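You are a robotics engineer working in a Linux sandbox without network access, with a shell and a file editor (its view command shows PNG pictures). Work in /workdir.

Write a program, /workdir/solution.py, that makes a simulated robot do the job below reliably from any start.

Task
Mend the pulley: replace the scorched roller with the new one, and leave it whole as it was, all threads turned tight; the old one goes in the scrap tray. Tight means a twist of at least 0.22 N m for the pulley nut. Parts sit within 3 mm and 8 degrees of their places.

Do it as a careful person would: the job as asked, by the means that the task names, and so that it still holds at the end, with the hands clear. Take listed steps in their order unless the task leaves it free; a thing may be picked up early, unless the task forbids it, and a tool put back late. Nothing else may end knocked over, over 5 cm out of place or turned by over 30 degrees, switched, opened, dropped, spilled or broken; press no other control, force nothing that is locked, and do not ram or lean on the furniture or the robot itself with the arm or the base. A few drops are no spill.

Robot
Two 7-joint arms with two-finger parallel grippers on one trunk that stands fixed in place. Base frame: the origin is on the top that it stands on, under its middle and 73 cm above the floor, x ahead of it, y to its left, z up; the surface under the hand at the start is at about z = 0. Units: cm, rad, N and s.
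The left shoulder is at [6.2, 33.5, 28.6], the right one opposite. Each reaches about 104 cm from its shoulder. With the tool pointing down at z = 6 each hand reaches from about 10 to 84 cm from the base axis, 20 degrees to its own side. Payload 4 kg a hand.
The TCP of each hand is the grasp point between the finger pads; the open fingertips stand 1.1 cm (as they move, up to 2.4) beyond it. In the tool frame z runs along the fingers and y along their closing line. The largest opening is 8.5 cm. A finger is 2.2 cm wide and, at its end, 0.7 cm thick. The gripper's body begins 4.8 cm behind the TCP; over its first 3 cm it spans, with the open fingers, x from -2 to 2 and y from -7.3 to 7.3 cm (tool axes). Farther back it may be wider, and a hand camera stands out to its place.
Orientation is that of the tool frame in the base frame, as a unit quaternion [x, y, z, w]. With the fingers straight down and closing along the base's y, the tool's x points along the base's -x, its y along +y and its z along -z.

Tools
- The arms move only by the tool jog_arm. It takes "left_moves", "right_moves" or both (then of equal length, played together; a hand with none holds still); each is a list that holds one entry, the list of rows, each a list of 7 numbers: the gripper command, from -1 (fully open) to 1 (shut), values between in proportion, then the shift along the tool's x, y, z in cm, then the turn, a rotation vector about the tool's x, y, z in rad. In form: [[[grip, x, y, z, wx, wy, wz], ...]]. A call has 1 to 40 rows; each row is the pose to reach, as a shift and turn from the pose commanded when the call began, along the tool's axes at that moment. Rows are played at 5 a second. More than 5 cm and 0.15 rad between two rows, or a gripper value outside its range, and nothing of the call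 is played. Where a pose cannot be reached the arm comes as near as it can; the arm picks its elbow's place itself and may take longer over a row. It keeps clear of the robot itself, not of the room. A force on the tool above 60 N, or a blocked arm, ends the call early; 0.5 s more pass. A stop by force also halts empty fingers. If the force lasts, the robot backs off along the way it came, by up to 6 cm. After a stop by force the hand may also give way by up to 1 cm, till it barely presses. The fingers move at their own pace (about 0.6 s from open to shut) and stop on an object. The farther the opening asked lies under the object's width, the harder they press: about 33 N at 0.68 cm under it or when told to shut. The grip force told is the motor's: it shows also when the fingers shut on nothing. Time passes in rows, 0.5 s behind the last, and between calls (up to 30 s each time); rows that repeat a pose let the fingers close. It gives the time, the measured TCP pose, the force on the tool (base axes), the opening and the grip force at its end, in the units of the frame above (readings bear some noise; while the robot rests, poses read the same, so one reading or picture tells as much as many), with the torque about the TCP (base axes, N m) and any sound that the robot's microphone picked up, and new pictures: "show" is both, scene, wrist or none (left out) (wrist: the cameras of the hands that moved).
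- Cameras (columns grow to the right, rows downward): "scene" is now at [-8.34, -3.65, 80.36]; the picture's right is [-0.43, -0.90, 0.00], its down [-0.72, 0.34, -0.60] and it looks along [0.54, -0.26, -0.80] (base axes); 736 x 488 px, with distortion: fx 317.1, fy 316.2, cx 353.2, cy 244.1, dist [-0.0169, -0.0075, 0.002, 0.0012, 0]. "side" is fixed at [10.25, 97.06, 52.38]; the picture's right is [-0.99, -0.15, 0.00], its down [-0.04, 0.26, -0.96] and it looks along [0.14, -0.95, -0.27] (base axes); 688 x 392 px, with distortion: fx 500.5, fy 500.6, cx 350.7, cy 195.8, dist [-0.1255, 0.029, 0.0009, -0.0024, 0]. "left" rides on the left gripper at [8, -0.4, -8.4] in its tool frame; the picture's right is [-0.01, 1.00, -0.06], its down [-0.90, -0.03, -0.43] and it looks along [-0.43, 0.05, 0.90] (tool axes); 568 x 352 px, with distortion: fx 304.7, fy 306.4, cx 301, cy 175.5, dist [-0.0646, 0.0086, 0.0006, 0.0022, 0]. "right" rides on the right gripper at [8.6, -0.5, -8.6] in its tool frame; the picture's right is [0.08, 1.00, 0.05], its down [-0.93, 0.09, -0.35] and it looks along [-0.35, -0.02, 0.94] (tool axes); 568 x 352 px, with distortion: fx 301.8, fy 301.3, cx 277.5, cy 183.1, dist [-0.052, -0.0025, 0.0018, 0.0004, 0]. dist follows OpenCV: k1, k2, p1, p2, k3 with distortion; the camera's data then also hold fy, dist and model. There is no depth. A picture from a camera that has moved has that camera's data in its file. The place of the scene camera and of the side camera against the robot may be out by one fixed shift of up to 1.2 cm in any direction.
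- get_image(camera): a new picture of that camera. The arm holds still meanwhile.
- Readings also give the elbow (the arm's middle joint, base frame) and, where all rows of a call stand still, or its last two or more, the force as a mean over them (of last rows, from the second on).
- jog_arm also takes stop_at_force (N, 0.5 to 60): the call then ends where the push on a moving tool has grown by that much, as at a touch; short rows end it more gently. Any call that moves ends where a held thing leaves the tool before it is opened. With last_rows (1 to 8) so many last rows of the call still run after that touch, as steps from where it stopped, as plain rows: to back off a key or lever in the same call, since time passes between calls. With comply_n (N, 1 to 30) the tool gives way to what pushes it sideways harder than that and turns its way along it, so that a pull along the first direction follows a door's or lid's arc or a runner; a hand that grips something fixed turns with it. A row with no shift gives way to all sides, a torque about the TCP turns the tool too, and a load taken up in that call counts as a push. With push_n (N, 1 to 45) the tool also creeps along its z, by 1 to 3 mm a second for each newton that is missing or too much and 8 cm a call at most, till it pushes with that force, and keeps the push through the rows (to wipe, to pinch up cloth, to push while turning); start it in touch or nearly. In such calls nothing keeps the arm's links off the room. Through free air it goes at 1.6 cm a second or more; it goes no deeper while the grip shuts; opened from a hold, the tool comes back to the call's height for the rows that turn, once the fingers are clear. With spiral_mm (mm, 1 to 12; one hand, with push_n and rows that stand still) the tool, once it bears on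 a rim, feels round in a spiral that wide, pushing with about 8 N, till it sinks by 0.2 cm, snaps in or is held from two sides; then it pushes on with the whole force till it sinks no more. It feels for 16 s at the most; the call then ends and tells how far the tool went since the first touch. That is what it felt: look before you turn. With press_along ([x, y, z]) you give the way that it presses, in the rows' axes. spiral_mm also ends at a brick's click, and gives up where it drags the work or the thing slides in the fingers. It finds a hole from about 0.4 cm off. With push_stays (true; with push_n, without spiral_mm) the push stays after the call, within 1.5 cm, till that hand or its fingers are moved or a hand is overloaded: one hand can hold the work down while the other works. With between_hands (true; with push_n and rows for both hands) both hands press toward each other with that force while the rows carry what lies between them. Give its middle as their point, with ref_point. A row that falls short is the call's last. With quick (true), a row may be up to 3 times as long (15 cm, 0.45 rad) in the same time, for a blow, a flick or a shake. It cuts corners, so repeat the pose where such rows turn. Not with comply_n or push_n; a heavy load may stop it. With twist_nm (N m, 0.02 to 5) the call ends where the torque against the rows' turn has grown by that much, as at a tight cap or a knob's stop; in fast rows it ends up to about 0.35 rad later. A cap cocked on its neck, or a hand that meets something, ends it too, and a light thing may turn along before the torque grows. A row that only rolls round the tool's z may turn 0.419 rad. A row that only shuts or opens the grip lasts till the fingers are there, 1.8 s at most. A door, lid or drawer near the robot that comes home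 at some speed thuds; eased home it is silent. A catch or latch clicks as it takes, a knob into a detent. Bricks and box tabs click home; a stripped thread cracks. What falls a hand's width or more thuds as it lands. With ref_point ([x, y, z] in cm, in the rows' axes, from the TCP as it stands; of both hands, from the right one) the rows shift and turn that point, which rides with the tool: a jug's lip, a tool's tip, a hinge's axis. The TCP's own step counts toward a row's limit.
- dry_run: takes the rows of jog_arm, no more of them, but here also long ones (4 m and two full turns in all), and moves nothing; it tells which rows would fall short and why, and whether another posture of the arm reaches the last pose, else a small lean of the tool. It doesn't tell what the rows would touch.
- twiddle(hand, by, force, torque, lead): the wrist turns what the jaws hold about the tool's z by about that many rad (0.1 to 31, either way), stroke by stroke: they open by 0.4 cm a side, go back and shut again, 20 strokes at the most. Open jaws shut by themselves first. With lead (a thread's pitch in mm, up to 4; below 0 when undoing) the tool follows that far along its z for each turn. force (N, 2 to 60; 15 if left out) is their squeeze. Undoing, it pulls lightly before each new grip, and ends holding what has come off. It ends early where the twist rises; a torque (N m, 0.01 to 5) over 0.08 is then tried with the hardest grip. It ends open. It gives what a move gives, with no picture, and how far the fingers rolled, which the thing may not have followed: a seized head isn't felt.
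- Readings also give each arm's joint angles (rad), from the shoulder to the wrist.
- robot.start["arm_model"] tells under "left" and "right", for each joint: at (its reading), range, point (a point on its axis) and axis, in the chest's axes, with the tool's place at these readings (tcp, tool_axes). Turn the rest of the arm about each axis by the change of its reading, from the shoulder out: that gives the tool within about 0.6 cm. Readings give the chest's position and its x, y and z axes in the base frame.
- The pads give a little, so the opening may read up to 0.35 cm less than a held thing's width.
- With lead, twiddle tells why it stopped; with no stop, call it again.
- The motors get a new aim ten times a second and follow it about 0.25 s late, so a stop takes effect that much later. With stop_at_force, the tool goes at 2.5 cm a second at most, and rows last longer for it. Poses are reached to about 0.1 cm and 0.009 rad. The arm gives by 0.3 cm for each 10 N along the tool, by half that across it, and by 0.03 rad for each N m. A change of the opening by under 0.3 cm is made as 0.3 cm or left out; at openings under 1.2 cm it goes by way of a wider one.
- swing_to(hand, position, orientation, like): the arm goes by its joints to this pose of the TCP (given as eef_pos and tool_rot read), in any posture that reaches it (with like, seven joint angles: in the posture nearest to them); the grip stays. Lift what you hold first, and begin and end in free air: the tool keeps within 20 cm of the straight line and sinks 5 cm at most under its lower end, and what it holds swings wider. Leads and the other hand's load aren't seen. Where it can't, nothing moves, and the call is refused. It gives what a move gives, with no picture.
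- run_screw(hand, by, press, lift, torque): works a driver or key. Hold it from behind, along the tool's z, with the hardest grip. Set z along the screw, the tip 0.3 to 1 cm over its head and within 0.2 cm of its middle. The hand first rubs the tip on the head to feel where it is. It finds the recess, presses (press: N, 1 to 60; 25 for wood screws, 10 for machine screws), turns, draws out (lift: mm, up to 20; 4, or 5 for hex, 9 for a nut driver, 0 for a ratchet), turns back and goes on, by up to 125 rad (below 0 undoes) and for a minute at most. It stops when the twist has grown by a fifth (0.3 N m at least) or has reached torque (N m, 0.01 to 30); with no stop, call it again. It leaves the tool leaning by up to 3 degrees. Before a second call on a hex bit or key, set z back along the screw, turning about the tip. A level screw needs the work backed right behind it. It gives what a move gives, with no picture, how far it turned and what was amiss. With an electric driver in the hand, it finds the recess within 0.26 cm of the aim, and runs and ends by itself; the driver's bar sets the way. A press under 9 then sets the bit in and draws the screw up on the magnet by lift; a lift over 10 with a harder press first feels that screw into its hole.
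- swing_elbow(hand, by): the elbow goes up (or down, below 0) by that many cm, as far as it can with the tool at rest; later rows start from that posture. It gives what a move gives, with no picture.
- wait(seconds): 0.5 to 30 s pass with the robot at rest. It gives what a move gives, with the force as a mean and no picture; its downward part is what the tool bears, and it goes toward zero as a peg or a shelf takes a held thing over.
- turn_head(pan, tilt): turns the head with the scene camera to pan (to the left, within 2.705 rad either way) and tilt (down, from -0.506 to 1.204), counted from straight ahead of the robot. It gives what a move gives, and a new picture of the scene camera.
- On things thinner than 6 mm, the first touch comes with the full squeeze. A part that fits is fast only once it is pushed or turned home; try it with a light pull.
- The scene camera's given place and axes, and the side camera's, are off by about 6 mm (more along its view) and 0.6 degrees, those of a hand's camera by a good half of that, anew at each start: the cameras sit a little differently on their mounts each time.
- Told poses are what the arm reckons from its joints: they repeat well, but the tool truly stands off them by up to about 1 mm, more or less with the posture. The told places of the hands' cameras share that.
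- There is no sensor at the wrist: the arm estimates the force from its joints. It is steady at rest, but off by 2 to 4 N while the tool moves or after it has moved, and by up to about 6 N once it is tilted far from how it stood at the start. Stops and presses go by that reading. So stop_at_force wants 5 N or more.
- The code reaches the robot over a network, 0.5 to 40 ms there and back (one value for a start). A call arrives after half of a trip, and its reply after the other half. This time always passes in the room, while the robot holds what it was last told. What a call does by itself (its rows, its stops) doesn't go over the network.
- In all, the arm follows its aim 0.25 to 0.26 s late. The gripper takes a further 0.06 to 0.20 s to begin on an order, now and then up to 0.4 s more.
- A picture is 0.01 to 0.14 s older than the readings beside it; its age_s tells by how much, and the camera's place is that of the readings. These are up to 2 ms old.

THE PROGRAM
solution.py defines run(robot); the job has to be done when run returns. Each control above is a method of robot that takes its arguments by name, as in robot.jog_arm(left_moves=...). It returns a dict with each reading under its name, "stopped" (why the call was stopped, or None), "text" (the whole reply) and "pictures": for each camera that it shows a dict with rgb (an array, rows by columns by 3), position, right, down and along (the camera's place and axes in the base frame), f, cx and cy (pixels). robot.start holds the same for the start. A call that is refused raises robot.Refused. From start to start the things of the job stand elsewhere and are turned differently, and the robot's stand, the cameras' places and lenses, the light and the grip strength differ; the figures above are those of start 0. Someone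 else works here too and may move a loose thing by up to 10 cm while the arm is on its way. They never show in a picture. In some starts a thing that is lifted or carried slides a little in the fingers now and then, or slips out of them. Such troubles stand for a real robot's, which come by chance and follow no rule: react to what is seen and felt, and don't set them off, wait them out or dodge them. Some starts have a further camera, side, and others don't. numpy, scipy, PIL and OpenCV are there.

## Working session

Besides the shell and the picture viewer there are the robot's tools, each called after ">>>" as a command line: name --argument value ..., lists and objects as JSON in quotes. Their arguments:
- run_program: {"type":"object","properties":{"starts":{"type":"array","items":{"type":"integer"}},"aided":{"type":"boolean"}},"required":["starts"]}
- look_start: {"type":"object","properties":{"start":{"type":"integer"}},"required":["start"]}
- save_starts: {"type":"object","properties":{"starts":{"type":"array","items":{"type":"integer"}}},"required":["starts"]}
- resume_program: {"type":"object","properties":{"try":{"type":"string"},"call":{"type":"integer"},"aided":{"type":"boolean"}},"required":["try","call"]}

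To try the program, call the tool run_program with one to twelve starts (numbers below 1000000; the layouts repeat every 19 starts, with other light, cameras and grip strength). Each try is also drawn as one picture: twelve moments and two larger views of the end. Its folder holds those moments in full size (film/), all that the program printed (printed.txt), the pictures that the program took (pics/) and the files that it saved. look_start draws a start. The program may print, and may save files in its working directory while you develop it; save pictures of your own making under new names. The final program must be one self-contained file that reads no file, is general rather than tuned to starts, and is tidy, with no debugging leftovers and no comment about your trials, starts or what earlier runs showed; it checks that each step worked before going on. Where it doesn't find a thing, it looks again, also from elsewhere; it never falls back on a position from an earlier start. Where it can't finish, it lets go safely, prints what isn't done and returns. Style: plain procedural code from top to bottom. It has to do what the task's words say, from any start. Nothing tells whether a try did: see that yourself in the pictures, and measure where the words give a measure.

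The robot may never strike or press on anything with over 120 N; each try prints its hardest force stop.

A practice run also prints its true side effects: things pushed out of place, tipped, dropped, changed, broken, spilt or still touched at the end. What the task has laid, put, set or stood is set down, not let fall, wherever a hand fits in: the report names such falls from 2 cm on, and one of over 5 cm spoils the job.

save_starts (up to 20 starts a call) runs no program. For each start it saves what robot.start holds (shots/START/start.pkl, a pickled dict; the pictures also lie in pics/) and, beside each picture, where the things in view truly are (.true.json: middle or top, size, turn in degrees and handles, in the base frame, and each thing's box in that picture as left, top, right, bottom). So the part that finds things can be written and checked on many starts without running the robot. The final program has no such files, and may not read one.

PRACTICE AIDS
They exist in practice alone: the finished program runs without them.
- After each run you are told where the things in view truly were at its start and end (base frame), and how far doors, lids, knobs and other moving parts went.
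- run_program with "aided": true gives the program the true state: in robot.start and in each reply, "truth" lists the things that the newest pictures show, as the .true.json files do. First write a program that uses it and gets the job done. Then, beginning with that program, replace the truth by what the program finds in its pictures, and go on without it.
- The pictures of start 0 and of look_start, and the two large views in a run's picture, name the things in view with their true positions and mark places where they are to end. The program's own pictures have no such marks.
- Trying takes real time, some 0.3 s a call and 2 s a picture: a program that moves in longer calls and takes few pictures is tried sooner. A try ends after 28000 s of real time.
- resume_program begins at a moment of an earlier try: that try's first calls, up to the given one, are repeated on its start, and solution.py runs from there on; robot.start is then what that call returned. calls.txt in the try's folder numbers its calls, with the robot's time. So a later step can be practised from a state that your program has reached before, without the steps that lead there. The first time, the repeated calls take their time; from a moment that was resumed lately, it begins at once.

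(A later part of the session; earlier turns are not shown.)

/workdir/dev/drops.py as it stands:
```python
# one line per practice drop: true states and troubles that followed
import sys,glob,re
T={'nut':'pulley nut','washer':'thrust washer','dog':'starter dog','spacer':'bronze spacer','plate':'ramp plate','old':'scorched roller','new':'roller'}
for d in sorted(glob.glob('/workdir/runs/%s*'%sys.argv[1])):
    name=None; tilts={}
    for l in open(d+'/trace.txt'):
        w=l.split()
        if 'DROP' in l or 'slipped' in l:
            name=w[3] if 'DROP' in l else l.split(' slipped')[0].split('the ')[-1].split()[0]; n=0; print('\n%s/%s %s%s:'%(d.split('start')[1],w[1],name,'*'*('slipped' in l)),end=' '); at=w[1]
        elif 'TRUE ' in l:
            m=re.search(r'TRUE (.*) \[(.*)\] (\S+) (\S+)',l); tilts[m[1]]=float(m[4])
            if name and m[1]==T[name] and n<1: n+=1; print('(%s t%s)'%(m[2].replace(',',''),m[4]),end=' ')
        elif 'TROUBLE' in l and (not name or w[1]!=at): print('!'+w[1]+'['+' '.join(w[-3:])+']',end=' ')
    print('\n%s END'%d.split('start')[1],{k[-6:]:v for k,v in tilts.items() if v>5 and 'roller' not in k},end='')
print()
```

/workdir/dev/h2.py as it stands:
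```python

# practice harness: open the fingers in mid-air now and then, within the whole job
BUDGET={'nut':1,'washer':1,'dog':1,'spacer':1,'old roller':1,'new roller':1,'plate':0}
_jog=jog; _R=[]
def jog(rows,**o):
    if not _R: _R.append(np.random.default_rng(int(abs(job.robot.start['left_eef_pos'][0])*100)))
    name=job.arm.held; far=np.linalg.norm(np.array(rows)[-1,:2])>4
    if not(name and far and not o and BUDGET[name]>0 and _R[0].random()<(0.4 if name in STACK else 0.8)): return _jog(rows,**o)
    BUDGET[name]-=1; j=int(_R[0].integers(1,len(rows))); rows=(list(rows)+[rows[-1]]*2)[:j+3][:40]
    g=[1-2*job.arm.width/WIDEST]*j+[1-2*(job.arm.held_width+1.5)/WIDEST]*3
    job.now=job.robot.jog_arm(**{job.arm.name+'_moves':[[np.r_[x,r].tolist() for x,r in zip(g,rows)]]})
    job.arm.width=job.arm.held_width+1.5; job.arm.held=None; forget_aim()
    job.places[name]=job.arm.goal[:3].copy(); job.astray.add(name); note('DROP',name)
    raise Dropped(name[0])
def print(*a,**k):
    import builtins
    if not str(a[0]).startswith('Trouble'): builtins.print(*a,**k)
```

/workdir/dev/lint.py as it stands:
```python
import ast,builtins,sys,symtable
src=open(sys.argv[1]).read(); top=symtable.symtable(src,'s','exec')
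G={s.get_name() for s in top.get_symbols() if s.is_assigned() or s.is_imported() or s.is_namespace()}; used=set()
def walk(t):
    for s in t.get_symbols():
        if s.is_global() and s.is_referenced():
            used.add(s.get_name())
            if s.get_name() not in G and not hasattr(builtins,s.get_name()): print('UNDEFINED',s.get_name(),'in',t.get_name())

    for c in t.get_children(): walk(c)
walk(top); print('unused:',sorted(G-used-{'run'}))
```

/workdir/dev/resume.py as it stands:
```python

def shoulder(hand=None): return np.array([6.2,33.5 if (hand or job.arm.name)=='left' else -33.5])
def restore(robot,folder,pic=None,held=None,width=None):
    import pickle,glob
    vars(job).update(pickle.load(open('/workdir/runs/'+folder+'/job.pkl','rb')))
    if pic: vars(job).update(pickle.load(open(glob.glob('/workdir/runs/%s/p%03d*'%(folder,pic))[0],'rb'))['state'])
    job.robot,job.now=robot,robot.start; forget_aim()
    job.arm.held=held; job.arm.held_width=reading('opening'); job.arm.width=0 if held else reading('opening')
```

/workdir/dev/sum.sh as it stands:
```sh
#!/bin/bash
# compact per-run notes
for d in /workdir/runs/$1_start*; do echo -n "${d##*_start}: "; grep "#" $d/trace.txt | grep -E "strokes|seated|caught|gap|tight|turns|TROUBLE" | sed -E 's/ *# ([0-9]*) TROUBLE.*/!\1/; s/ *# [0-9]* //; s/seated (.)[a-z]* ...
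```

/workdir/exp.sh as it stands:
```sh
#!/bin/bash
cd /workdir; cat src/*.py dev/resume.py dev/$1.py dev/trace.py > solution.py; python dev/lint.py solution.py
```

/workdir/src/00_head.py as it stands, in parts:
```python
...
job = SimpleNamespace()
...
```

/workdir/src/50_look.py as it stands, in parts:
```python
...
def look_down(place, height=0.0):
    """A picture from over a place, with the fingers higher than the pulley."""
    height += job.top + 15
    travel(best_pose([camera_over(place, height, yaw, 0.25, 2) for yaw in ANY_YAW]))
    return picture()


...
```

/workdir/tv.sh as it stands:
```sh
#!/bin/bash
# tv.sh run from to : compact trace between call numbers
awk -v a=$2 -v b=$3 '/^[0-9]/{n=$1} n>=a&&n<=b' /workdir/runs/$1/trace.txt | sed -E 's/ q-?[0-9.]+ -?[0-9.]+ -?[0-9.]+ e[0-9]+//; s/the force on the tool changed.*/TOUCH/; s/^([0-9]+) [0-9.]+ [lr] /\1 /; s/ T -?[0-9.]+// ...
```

>>> run_program --starts '[118,120,116,122,123,124,125,126,127,128]' --aided true

```text
start 118: the program ran to its end; ended at 580 s after 466 calls; force stops 0; side effects: none; picture: runs/039_start118/film.png
truly, at the start (base frame, cm): roller middle [22.4, -13.1, 1.5], turned -94.0 degrees; roller middle [33.9, -1.1, 5.8], turned -36.0 degrees; ramp plate middle [31.1, 0.9, 7.7], turned -96.0 degrees; starter dog middle [31.2, 0.9, 9.8], turned -96.0 degrees; bronze spacer middle [31.2, 0.9, 8.9], turned -96.0 degrees; thrust washer middle [31.2, 0.9, 10.4], turned -96.0 degrees; pulley nut middle [31.2, 0.9, 11.2], turned -96.0 degrees; scorched roller middle [30.8, -2.5, 5.8], turned -96.0 degrees; scrap tray top [35.1, -17.5, 1.2], turned 133.0 degrees; pulley leaflet middle [57.0, -1.8, 12.7], turned -96.0 degrees; welding rod box middle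 [41.2, -41.0, 8.3], turned 119.0 degrees; sliding sheave middle [31.2, 0.9, 6.4], turned -96.0 degrees; heat paint can middle [56.0, -39.7, 9.8], turned 105.0 degrees; scrap tray middle [35.1, -17.5, 2.0], turned 133.0 degrees; degreaser spray middle [59.6, 35.1, 13.1], turned -170.0 degrees; pulley board middle [31.2, 0.9, 0.4], turned -96.0 degrees
truly, at the end (base frame, cm): roller middle [30.9, -2.6, 5.8], turned 84.0 degrees; roller middle [33.9, -1.2, 5.8], turned -36.0 degrees; ramp plate middle [31.2, 0.8, 7.7], turned -97.0 degrees; starter dog middle [31.2, 0.8, 9.8], turned -99.0 degrees; bronze spacer middle [31.2, 0.8, 8.9], turned -98.0 degrees; thrust washer middle [31.3, 0.8, 10.4], turned -99.0 degrees; pulley nut middle [31.2, 0.8, 11.2], turned 87.0 degrees; scorched roller middle [35.2, -17.8, 2.1], turned -105.0 degrees; scrap tray top [35.2, -17.6, 1.2], turned 133.0 degrees; welding rod box middle [41.2, -41.0, 8.3], turned 119.0 degrees; yellow t-shirt middle [37.5, 49.0, 3.1], its own corners (two of the hem, then the upper outer ends) [[29.6, 50.3, -0.3], [37.3, 51.3, -0.3], [38.2, 39.0, -0.3], [32.3, 56.9, -0.1]], the middle of its top edge [46.2, 42.8, -0.3], 17% lying open
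The nut is tightened with about 0.53 N m.
The pulley is mended.
real 1041 s, cpu 6

start 120: the program ran to its end; ended at 558 s after 459 calls; force stops 0; side effects: none; picture: runs/039_start120/film.png
truly, at the start (base frame, cm): roller middle [32.7, -14.2, 2.0], turned 5.0 degrees; roller middle [25.6, -1.6, 6.3], turned 66.0 degrees; roller middle [22.0, -2.0, 6.3], turned 126.0 degrees; ramp plate middle [24.0, -4.9, 8.3], turned -114.0 degrees; starter dog middle [24.1, -4.9, 10.5], turned -114.0 degrees; bronze spacer middle [24.1, -4.9, 9.6], turned -114.0 degrees; thrust washer middle [24.1, -4.9, 11.2], turned -114.0 degrees; pulley nut middle [24.1, -4.9, 12.0], turned -114.0 degrees; scrap tray top [23.1, -26.1, 1.4], turned 140.0 degrees; pulley leaflet middle [47.9, -10.2, 12.2], turned -101.0 degrees; degreaser spray middle [36.0, -52.7, 13.2], turned -45.0 degrees; sliding sheave middle [24.1, -4.9, 7.0], turned -114.0 degrees; pulley board middle [23.3, -4.1, 0.5], turned -102.0 degrees
truly, at the end (base frame, cm): roller middle [27.7, -4.7, 6.3], turned 6.0 degrees; roller middle [25.6, -1.8, 6.3], turned 66.0 degrees; roller middle [22.1, -2.2, 6.3], turned 126.0 degrees; ramp plate middle [24.1, -5.0, 8.3], turned -115.0 degrees; starter dog middle [24.2, -5.1, 10.5], turned -113.0 degrees; bronze spacer middle [24.2, -5.1, 9.6], turned -114.0 degrees; thrust washer middle [24.2, -5.1, 11.2], turned -115.0 degrees; pulley nut middle [24.1, -5.1, 12.0], turned 98.0 degrees; scorched roller middle [23.3, -26.2, 2.4], turned 90.0 degrees; scrap tray top [23.1, -26.2, 1.4], turned 140.0 degrees; degreaser spray middle [36.0, -52.7, 13.2], turned -45.0 degrees
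The nut is tightened with about 0.63 N m.
The pulley is mended.
real 960 s, cpu 6

start 116: the program ran to its end; ended at 635 s after 522 calls; force stops 0; side effects: none; picture: runs/039_start116/film.png
truly, at the start (base frame, cm): roller middle [26.5, -0.3, 5.8], turned -75.0 degrees; roller middle [36.5, 7.9, 1.7], turned 28.0 degrees; roller middle [23.3, 0.7, 5.8], turned -135.0 degrees; ramp plate middle [25.6, 3.1, 7.7], turned -75.0 degrees; starter dog middle [25.6, 3.1, 9.8], turned -75.0 degrees; bronze spacer middle [25.6, 3.1, 8.9], turned -75.0 degrees; thrust washer middle [25.6, 3.1, 10.5], turned -75.0 degrees; pulley nut middle [25.6, 3.1, 11.3], turned -75.0 degrees; scrap tray top [34.3, -9.7, 1.1], turned 102.0 degrees; pulley leaflet middle [50.6, 3.5, 12.2], turned -79.0 degrees; scrap tray middle [34.3, -9.7, 1.9], turned 102.0 degrees; sliding sheave middle [25.6, 3.1, 6.4], turned -75.0 degrees; pulley board middle [24.5, 4.0, 0.3], turned -81.0 degrees
truly, at the end (base frame, cm): roller middle [26.5, -0.3, 5.8], turned -75.0 degrees; roller middle [28.8, 2.2, 5.8], turned -15.0 degrees; roller middle [23.2, 0.6, 5.8], turned -135.0 degrees; ramp plate middle [25.6, 3.0, 7.7], turned -75.0 degrees; starter dog middle [25.6, 3.0, 9.8], turned -75.0 degrees; bronze spacer middle [25.6, 3.0, 8.9], turned -76.0 degrees; thrust washer middle [25.6, 2.9, 10.5], turned -77.0 degrees; pulley nut middle [25.6, 3.0, 11.3], turned 156.0 degrees; scorched roller middle [34.2, -9.7, 2.1], turned -60.0 degrees; scrap tray top [34.3, -9.7, 1.1], turned 102.0 degrees; yellow t-shirt middle [18.5, 52.2, 3.0], its own corners (two of the hem, then the upper outer ends) [[10.5, 51.4, -0.4], [17.7, 54.4, -0.4], [21.6, 42.7, -0.4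], [11.4, 58.5, -0.2]], the middle of its top edge [28.4, 48.4, -0.4], 17% lying open
Trouble while trying to put the nut on: the fingers did not close on the nut.
The nut is tightened with about 0.63 N m.
The pulley is mended.
real 1081 s, cpu 10

start 122: the program ran to its end; ended at 640 s after 472 calls; force stops 0; side effects: none; picture: runs/039_start122/film.png
truly, at the start (base frame, cm): roller middle [21.3, -4.9, 6.2], turned -107.0 degrees; roller middle [15.6, -12.7, 1.6], turned -86.0 degrees; ramp plate middle [22.3, -1.2, 8.3], turned -107.0 degrees; starter dog middle [22.4, -1.2, 10.6], turned -107.0 degrees; bronze spacer middle [22.4, -1.3, 9.6], turned -107.0 degrees; thrust washer middle [22.4, -1.2, 11.3], turned -107.0 degrees; pulley nut middle [22.4, -1.3, 12.4], turned -115.0 degrees; scrap tray top [25.2, -20.7, 0.9], turned 49.0 degrees; pulley leaflet middle [47.3, -1.8, 12.2], turned -95.0 degrees; degreaser spray middle [36.6, -42.9, 12.8], turned 61.0 degrees; sliding sheave middle [22.4, -1.3, 6.9], turned -107.0 degrees; scrap tray middle [25.2, -20.7, 1.7], turned 49.0 degrees; fork oil bottle middle [46.5, 37.5, 10.2], turned 97.0 degrees
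truly, at the end (base frame, cm): roller middle [21.3, -5.0, 6.2], turned -107.0 degrees; roller middle [19.9, 1.3, 6.2], turned -47.0 degrees; ramp plate middle [22.4, -1.4, 8.3], turned -108.0 degrees; starter dog middle [22.4, -1.3, 10.6], turned -111.0 degrees; bronze spacer middle [22.5, -1.4, 9.6], turned -108.0 degrees; thrust washer middle [22.4, -1.3, 11.3], turned 7.0 degrees; pulley nut middle [22.4, -1.4, 12.2], turned -120.0 degrees; scorched roller middle [25.3, -20.8, 2.0], turned 135.0 degrees; scrap tray top [25.2, -20.8, 0.9], turned 49.0 degrees; degreaser spray middle [36.6, -42.9, 12.8], turned 61.0 degrees; yellow t-shirt middle [27.2, 48.7, 2.8], its own corners (two of the hem, then the upper outer ends) [[19.2, 49.9, -0.5], [27.0, 51.0, -0.6], [28.0, 38.7, -0.6], [21.9, 56.5, -0.4]], the middle of its top edge [35.9, 42.6, -0.6], 17% lying open
Trouble while trying to take the washer off: the washer slipped out of the fingers.
The nut is tightened with about 0.66 N m.
The pulley is mended.
real 1108 s, cpu 9

start 123: the program ran to its end; ended at 572 s after 464 calls; force stops 0; side effects: none; picture: runs/039_start123/film.png
truly, at the start (base frame, cm): roller middle [34.4, 0.6, 6.3], turned -104.0 degrees; roller middle [30.8, -9.0, 2.1], turned -32.0 degrees; roller middle [31.9, 3.1, 6.3], turned -164.0 degrees; ramp plate middle [35.3, 4.1, 8.3], turned -104.0 degrees; starter dog middle [35.3, 4.1, 10.5], turned -104.0 degrees; bronze spacer middle [35.3, 4.1, 9.5], turned -104.0 degrees; thrust washer middle [35.3, 4.1, 11.2], turned -104.0 degrees; pulley nut middle [35.3, 4.1, 12.1], turned -136.0 degrees; scrap tray top [38.9, -15.0, 1.5], turned 67.0 degrees; sliding sheave middle [35.3, 4.1, 7.0], turned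 -104.0 degrees; pulley board middle [34.7, 2.5, 0.6], turned -100.0 degrees; pulley leaflet middle [60.0, -3.5, 12.3], turned -98.0 degrees; scrap tray middle [38.9, -15.0, 2.2], turned 67.0 degrees; degreaser spray middle [30.5, -40.0, 13.4], turned 13.0 degrees; yellow t-shirt middle [44.7, 50.0, 3.4], its own corners (two of the hem, then the upper outer ends) [[36.9, 51.9, 0.1], [44.7, 52.3, 0.0], [44.6, 40.0, 0.0], [40.1, 58.3, 0.2]], the middle of its top edge [52.8, 43.2, 0.1], 17% lying open
truly, at the end (base frame, cm): roller middle [34.5, 0.5, 6.3], turned -104.0 degrees; roller middle [37.9, 1.6, 6.3], turned -44.0 degrees; roller middle [32.0, 3.0, 6.3], turned -164.0 degrees; ramp plate middle [35.4, 4.0, 8.3], turned -105.0 degrees; starter dog middle [35.5, 4.0, 10.5], turned -106.0 degrees; bronze spacer middle [35.5, 4.0, 9.5], turned -106.0 degrees; thrust washer middle [35.5, 4.0, 11.1], turned -107.0 degrees; pulley nut middle [35.4, 4.0, 12.0], turned 131.0 degrees; scorched roller middle [39.0, -15.1, 2.4], turned -60.0 degrees; scrap tray top [38.9, -15.1, 1.5], turned 67.0 degrees; degreaser spray middle [30.5, -40.0, 13.4], turned 13.0 degrees
The nut is tightened with about 0.88 N m.
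The pulley is mended.
real 963 s, cpu 7

start 124: the program ran to its end; ended at 542 s after 428 calls; force stops 0; side effects: none; picture: runs/039_start124/film.png
truly, at the start (base frame, cm): roller middle [29.1, -3.5, 6.7], turned -86.0 degrees; roller middle [27.1, -14.4, 1.9], turned 21.0 degrees; roller middle [25.6, -1.8, 6.7], turned -146.0 degrees; ramp plate middle [28.8, 0.4, 8.8], turned -86.0 degrees; starter dog middle [28.8, 0.4, 11.3], turned -86.0 degrees; bronze spacer middle [28.8, 0.4, 10.2], turned -86.0 degrees; thrust washer middle [28.8, 0.4, 12.0], turned -86.0 degrees; pulley nut middle [28.8, 0.4, 13.1], turned 104.0 degrees; scrap tray top [36.7, -18.6, 1.2], turned -88.0 degrees; pulley leaflet middle [52.9, 5.3, 12.4], turned -81.0 degrees; sliding sheave middle [28.8, 0.4, 7.4], turned -86.0 degrees; pulley board middle [27.4, 1.3, 0.4], turned -81.0 degrees; workshop manual middle [45.8, 41.4, 12.2], turned -155.0 degrees; scrap tray middle [36.7, -18.6, 2.0], turned -88.0 degrees
truly, at the end (base frame, cm): roller middle [29.3, -3.6, 6.7], turned -86.0 degrees; roller middle [25.5, 2.0, 6.7], turned -26.0 degrees; roller middle [25.7, -1.9, 6.7], turned -146.0 degrees; ramp plate middle [28.9, 0.3, 8.8], turned -86.0 degrees; starter dog middle [29.0, 0.4, 11.3], turned -87.0 degrees; bronze spacer middle [29.0, 0.4, 10.2], turned -84.0 degrees; thrust washer middle [29.0, 0.4, 12.0], turned -83.0 degrees; pulley nut middle [29.0, 0.4, 12.9], turned 148.0 degrees; scorched roller middle [36.7, -18.5, 2.3], turned 150.0 degrees; scrap tray top [36.8, -18.6, 1.2], turned -88.0 degrees; workshop manual middle [45.8, 41.4, 12.2], turned -155.0 degrees; yellow t-shirt middle [21.2, 49.5, 3.2], its own corners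 (two of the hem, then the upper outer ends) [[13.2, 48.7, -0.2], [20.4, 51.7, -0.2], [24.4, 40.0, -0.2], [14.1, 55.8, 0.0]], the middle of its top edge [31.2, 45.7, -0.2], 17% lying open
The nut is tightened with about 0.75 N m.
The pulley is mended.
real 927 s, cpu 6

start 125: the program ran to its end; ended at 725 s after 584 calls; force stops 0; side effects: none; picture: runs/039_start125/film.png
truly, at the start (base frame, cm): roller middle [27.5, -15.6, 1.8], turned 167.0 degrees; roller middle [35.1, 5.6, 6.4], turned 79.0 degrees; roller middle [31.6, 4.3, 6.4], turned 139.0 degrees; ramp plate middle [34.3, 1.9, 8.5], turned -101.0 degrees; starter dog middle [34.3, 1.9, 10.8], turned -101.0 degrees; bronze spacer middle [34.3, 1.9, 9.8], turned -101.0 degrees; thrust washer middle [34.3, 1.9, 11.5], turned -101.0 degrees; pulley nut middle [34.3, 1.9, 12.4], turned -101.0 degrees; scrap tray top [35.2, -14.3, 1.2], turned 94.0 degrees; brake cleaner can middle [35.0, -32.1, 9.9], turned -17.0 degrees; pulley leaflet middle [57.3, -6.2, 12.4], turned -106.0 degrees; sliding sheave middle [34.3, 1.9, 7.1], turned -101.0 degrees; scrap tray middle [35.2, -14.3, 1.9], turned 94.0 degrees; pulley board middle [33.9, 2.5, 0.4], turned -104.0 degrees
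truly, at the end (base frame, cm): roller middle [37.0, -0.6, 6.4], turned 138.0 degrees; roller middle [35.0, 5.5, 6.4], turned 79.0 degrees; roller middle [31.5, 4.3, 6.4], turned 139.0 degrees; ramp plate middle [34.2, 1.9, 8.5], turned -101.0 degrees; starter dog middle [34.3, 1.9, 10.8], turned -69.0 degrees; bronze spacer middle [34.2, 1.9, 9.8], turned -101.0 degrees; thrust washer middle [34.2, 1.9, 11.5], turned -102.0 degrees; pulley nut middle [34.3, 1.9, 12.4], turned 174.0 degrees; scorched roller middle [35.2, -14.3, 2.2], turned -75.0 degrees; scrap tray top [35.2, -14.3, 1.2], turned 94.0 degrees
Trouble while trying to take the dog off: the dog slipped out of the fingers.
Trouble while trying to put the nut on: the nut slipped out of the fingers.
Trouble while trying to put the nut on: the nut slipped out of the fingers.
The nut is tightened with about 0.73 N m.
The pulley is mended.
real 1189 s, cpu 16

start 126: the program ran to its end; ended at 572 s after 438 calls; force stops 0; side effects: none; picture: runs/039_start126/film.png
truly, at the start (base frame, cm): roller middle [27.2, -2.3, 6.4], turned -80.0 degrees; roller middle [36.1, -6.8, 2.0], turned -170.0 degrees; roller middle [23.8, -1.1, 6.4], turned -140.0 degrees; ramp plate middle [26.6, 1.3, 8.5], turned -80.0 degrees; starter dog middle [26.6, 1.3, 10.8], turned -80.0 degrees; bronze spacer middle [26.6, 1.3, 9.8], turned -80.0 degrees; thrust washer middle [26.6, 1.3, 11.5], turned -80.0 degrees; pulley nut middle [26.6, 1.3, 12.5], turned 112.0 degrees; scrap tray top [36.8, -19.0, 1.3], turned -129.0 degrees; pulley leaflet middle [53.0, 4.6, 12.2], turned -81.0 degrees; workshop manual middle [34.4, -46.7, 12.3], turned 109.0 degrees; scrap tray middle [36.8, -19.0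, 2.1], turned -129.0 degrees; sliding sheave middle [26.6, 1.3, 7.1], turned -80.0 degrees; pulley board middle [26.6, 1.3, 0.5], turned -80.0 degrees
truly, at the end (base frame, cm): roller middle [27.5, -2.3, 6.5], turned -80.0 degrees; roller middle [23.3, 2.5, 6.5], turned -20.0 degrees; roller middle [24.0, -1.1, 6.5], turned -140.0 degrees; ramp plate middle [26.8, 1.3, 8.5], turned -80.0 degrees; starter dog middle [26.9, 1.2, 10.8], turned -80.0 degrees; bronze spacer middle [26.9, 1.3, 9.8], turned -82.0 degrees; thrust washer middle [26.9, 1.3, 11.5], turned -82.0 degrees; pulley nut middle [26.8, 1.3, 12.3], turned -165.0 degrees; scorched roller middle [36.7, -19.1, 2.4], turned 165.0 degrees; scrap tray top [36.8, -19.0, 1.3], turned -129.0 degrees; workshop manual middle [34.4, -46.7, 12.3], turned 109.0 degrees; yellow t-shirt middle [19.6, 49.3, 3.4], its own corners (two of the hem, then the upper outer ends) [[11.6, 48.4, 0.0], [18.8, 51.5, 0.0], [22.9, 39.9, -0.1], [12.4, 55.5, 0.1]], the middle of its top edge [29.6, 45.7, 0.0], 17% lying open
The nut is tightened with about 0.72 N m.
The pulley is mended.
real 1006 s, cpu 6

start 127: the program ran to its end; ended at 603 s after 447 calls; force stops 0; side effects: none; picture: runs/039_start127/film.png
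truly, at the start (base frame, cm): roller middle [34.9, 9.6, 6.3], turned -79.0 degrees; roller middle [32.4, -2.0, 1.8], turned 15.0 degrees; roller middle [31.4, 10.8, 6.3], turned -139.0 degrees; ramp plate middle [34.2, 13.2, 8.4], turned -79.0 degrees; starter dog middle [34.2, 13.2, 10.7], turned -79.0 degrees; bronze spacer middle [34.2, 13.2, 9.7], turned -79.0 degrees; thrust washer middle [34.2, 13.2, 11.4], turned -79.0 degrees; pulley nut middle [34.2, 13.2, 12.5], turned -49.0 degrees; scrap tray top [41.6, -2.0, 1.1], turned 156.0 degrees; welding rod box middle [40.6, -22.5, 8.3], turned 89.0 degrees; scrap tray middle [41.6, -2.0, 1.9], turned 156.0 degrees; sliding sheave middle [34.2, 13.2, 7.0], turned -79.0 degrees; pulley leaflet middle [59.1, 14.5, 12.3], turned -83.0 degrees; pulley board middle [33.3, 12.7, 0.3], turned -83.0 degrees
truly, at the end (base frame, cm): roller middle [35.0, 9.6, 6.3], turned -79.0 degrees; roller middle [30.9, 14.4, 6.3], turned 161.0 degrees; roller middle [31.5, 10.7, 6.3], turned -139.0 degrees; ramp plate middle [34.3, 13.1, 8.4], turned -79.0 degrees; starter dog middle [34.3, 13.2, 10.7], turned -81.0 degrees; bronze spacer middle [34.3, 13.2, 9.7], turned -80.0 degrees; thrust washer middle [34.3, 13.2, 11.4], turned -81.0 degrees; pulley nut middle [34.3, 13.2, 12.3], turned -133.0 degrees; scorched roller middle [41.6, -1.9, 2.2], turned 120.0 degrees; scrap tray top [41.7, -2.1, 1.1], turned 156.0 degrees; yellow t-shirt middle [28.4, 61.0, 3.1], its own corners (two of the hem, then the upper outer ends) [[20.4, 60.4, -0.3], [27.6, 63.2, -0.3], [31.3, 51.4, -0.3], [21.5, 67.4, -0.1]], the middle of its top edge [38.2, 56.9, -0.3], 17% lying open
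The nut is tightened with about 0.61 N m.
The pulley is mended.
real 993 s, cpu 7

start 128: the program ran to its end; ended at 586 s after 448 calls; force stops 0; side effects: none; picture: runs/039_start128/film.png
truly, at the start (base frame, cm): roller middle [37.5, 8.0, 6.5], turned -92.0 degrees; roller middle [28.8, -8.3, 2.0], turned -175.0 degrees; ramp plate middle [37.5, 11.5, 8.5], turned -92.0 degrees; starter dog middle [37.6, 11.5, 10.8], turned -92.0 degrees; bronze spacer middle [37.6, 11.5, 9.8], turned -92.0 degrees; thrust washer middle [37.6, 11.5, 11.5], turned -92.0 degrees; pulley nut middle [37.6, 11.5, 12.4], turned -92.0 degrees; scorched roller middle [34.4, 9.9, 6.5], turned -152.0 degrees; scrap tray top [42.5, -3.3, 1.4], turned 85.0 degrees; welding rod box middle [57.2, -25.2, 8.6], turned -136.0 degrees; scrap tray middle [42.5, -3.3, 2.2], turned 85.0 degrees; yellow t-shirt middle [43.2, 61.3, 3.4], its own corners (two of the hem, then the upper outer ends) [[35.2, 62.5, 0.0], [42.9, 63.6, 0.0], [44.0, 51.3, -0.1], [37.8, 69.1, 0.1]], the middle of its top edge [51.9, 55.2, 0.0], 17% lying open; fork oil bottle middle [41.1, -31.3, 10.7], turned -168.0 degrees; pulley leaflet middle [62.5, 8.1, 12.7], turned -97.0 degrees; sliding sheave middle [37.6, 11.5, 7.2], turned -92.0 degrees; engine oil bottle middle [15.7, 57.2, 16.7], turned -97.0 degrees
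truly, at the end (base frame, cm): roller middle [37.6, 7.9, 6.5], turned -93.0 degrees; roller middle [34.5, 9.8, 6.5], turned -153.0 degrees; ramp plate middle [37.7, 11.5, 8.5], turned -92.0 degrees; starter dog middle [37.8, 11.6, 10.8], turned -93.0 degrees; bronze spacer middle [37.8, 11.5, 9.8], turned -93.0 degrees; thrust washer middle [37.8, 11.5, 11.5], turned -94.0 degrees; pulley nut middle [37.8, 11.5, 12.4], turned -130.0 degrees; scorched roller middle [42.5, -3.4, 2.4], turned -90.0 degrees; scrap tray top [42.5, -3.4, 1.4], turned 85.0 degrees; engine oil bottle middle [15.7, 57.2, 16.7], turned -97.0 degrees; yellow t-shirt middle [43.2, 61.3, 3.4], its own corners (two of the hem, then the upper outer ends) [[35.2, 62.5, 0.0], [42.9, 63.6, 0.0], [44.0, 51.3, -0.1], [37.8, 69.1, 0.1]], the middle of its top edge [51.9, 55.2, 0.0], 17% lying open
Trouble while trying to take the plate off: the plate slipped out of the fingers.
The nut is tightened with about 0.81 N m.
The pulley is mended.
real 992 s, cpu 7
```

```bash
cd /workdir; cp -r src best/src_039; python dev/drops.py 039 | grep -v "^$"; dev/sum.sh 039; n=$(grep TROUBLE runs/039_start128/trace.txt | awk '{print $2}'); ./tv.sh 039_start128 $((n-6)) $((n+14))
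```

```text
!311[on the nut] 
116 END {}
118 END {}
120 END {}
122/112 washer*: (11.5 8.0 0.8 t0) 
122 END {}
123 END {}
124 END {}
125/136 dog*: (40.8 29.3 0.1 t0) 
125/359 nut*: (33.1 15.5 1.4 t0) 
125/383 nut*: (32.3 21.8 1.4 t0) 
125 END {}
126 END {}
127 END {}
128/146 plate*: (37.5 11.3 16.2 t0) 
128 END {}
116: strokes 9 r0.03 p-0.09 s-0.05 d-0.12 w-0.01 !311 n0.06 caught 1 g 0.62 tight 0.63 -0.06 g 0.00 swings 2
118: strokes 8 r-0.05 p-0.09 s-0.08 d-0.10 w-0.03 n-0.06 caught 1 g 0.54 tight 0.53 0.03 g 0.02 swings 3
120: strokes 9 r-0.02 p-0.15 s-0.07 d-0.10 w-0.05 n-0.03 caught 1 g 0.66 tight 0.63 0.06 g 0.02 swings 1
122: strokes 10 !112 r0.16 p-0.17 s-0.07 d-0.12 w-0.07 n0.18 caught 1 g 0.87 tight 0.66 0.10 g 0.01 swings 3
123: strokes 8 r-0.05 p-0.16 s-0.10 d-0.11 w-0.05 n0.01 caught 1 g 0.63 tight 0.88 -0.05 g -0.01 swings 1
124: strokes 7 r-0.12 p-0.14 s-0.08 d-0.16 w-0.08 n0.01 caught 1 g 0.73 tight 0.75 0.05 g -0.03 swings 1
125: strokes 11 !136 r0.02 p-0.11 s-0.13 d-0.10 w-0.06 !359 !383 n0.13 caught 1 g 0.85 tight 0.73 0.00 g -0.01 swings 3
126: strokes 9 r-0.09 p-0.10 s-0.10 d-0.11 w-0.03 n0.14 caught 1 g 0.87 tight 0.72 0.10 g 0.02 swings 1
127: strokes 8 r-0.11 p-0.15 s-0.05 d-0.11 w-0.05 n0.18 caught 1 g 0.82 tight 0.61 0.06 g 0.01 swings 2
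128: strokes 9 !146 r-0.10 p-0.14 s-0.09 d-0.14 w-0.01 n-0.17 caught 1 g 0.63 tight 0.81 0.03 g -0.01 swings 2
140 travel<look_down [37.18 14.66 16.37] 90.1 F 0.9 0.6 -0.3 w 3.52 0  
141 PIC p141_look_down_take_off.pkl
      TRUE bronze spacer [32.5, 25.0, 1.5] -73.0 0
   # 141 plate 0.51 [37.59 11.37 0.48 1.02] [37.58 11.43] 27.58 27.66
143 travel<grip_on_shaft [37.56 11.42 14.09] 85.9 F 2.1 -0.2 -0.4 w 4.52 0  
144 reach_down<grip_on_shaft [37.59 11.40 8.31] 85.9 F 1.2 -0.2 -0.3 w 4.52 0  
145 jaws<grip [37.56 11.43 8.30] 85.9 F 0.1 -0.2 -0.6 w 3.43 28  
146 take_off<attempt [37.56 11.43 12.35] 85.8 F 1.0 0.0 -1.5 w 3.16 0 the held thing left the tool; the commanded pose i 
   # 146 TROUBLE take the plate off the plate slipped out of the fingers
147 PIC p147_attempt.pkl
149 travel<grip_on_shaft [37.60 11.51 14.05] 85.8 F 1.2 -0.8 -0.3 w 4.56 0  
150 reach_down<grip_on_shaft [37.56 11.35 8.28] 85.8 F 0.3 0.4 -0.6 w 4.56 0  
151 jaws<grip [37.56 11.40 8.24] 85.9 F -1.1 1.8 -1.3 w 3.43 28  
152 take_off<attempt [37.56 11.31 15.88] 85.8 F 0.3 0.0 -4.7 w 3.43 28  
153 PIC p153_take_off_attempt.pkl
      TRUE ramp plate [37.5, 11.3, 16.2] -92.0 0
156 travel<set_down [22.04 -17.12 1.81] 60.0 F 0.7 0.0 -4.3 w 3.43 28  
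157 feel_down<lower_held [22.07 -17.09 0.35] 60.0 F 2.5 0.0 -2.9 w 3.43 27 TOUCH
158 feel_down<lower_held [22.10 -17.11 0.35] 60.0 F 2.8 0.6 1.8 w 3.43 28  
159 lower_held<set_down [21.99 -16.99 0.34] 60.0 F 0.9 -0.3 -2.2 w 3.43 27  
160 jaws<let_go [22.06 -17.10 0.34] 60.0 F 2.4 0.3 0.4 w 4.52 0  
   # 160 scale 101.91 101.94 [0.27 0.11 -0.23]
```

```bash
cd /workdir && sed -i "s/^BUDGET=.*/BUDGET={'nut':0,'washer':0,'dog':0,'spacer':0,'old roller':0,'new roller':1,'plate':2}/; s/(0.4 if name in STACK else 0.8)/0.7/" dev/h2.py && cat >> dev/h2.py <<'E'
_put_on=put_on
def put_on(name):
    if name=='spacer' and STOP: raise SystemExit
    _put_on(name)
_run0=run; STOP=True
def run(robot):
    try: _run0(robot)
    except SystemExit: print('practice ends: plate is on'); look_down(job.centre)
E
./exp.sh h2
```

```text
unused: ['_N', 'restore']
```

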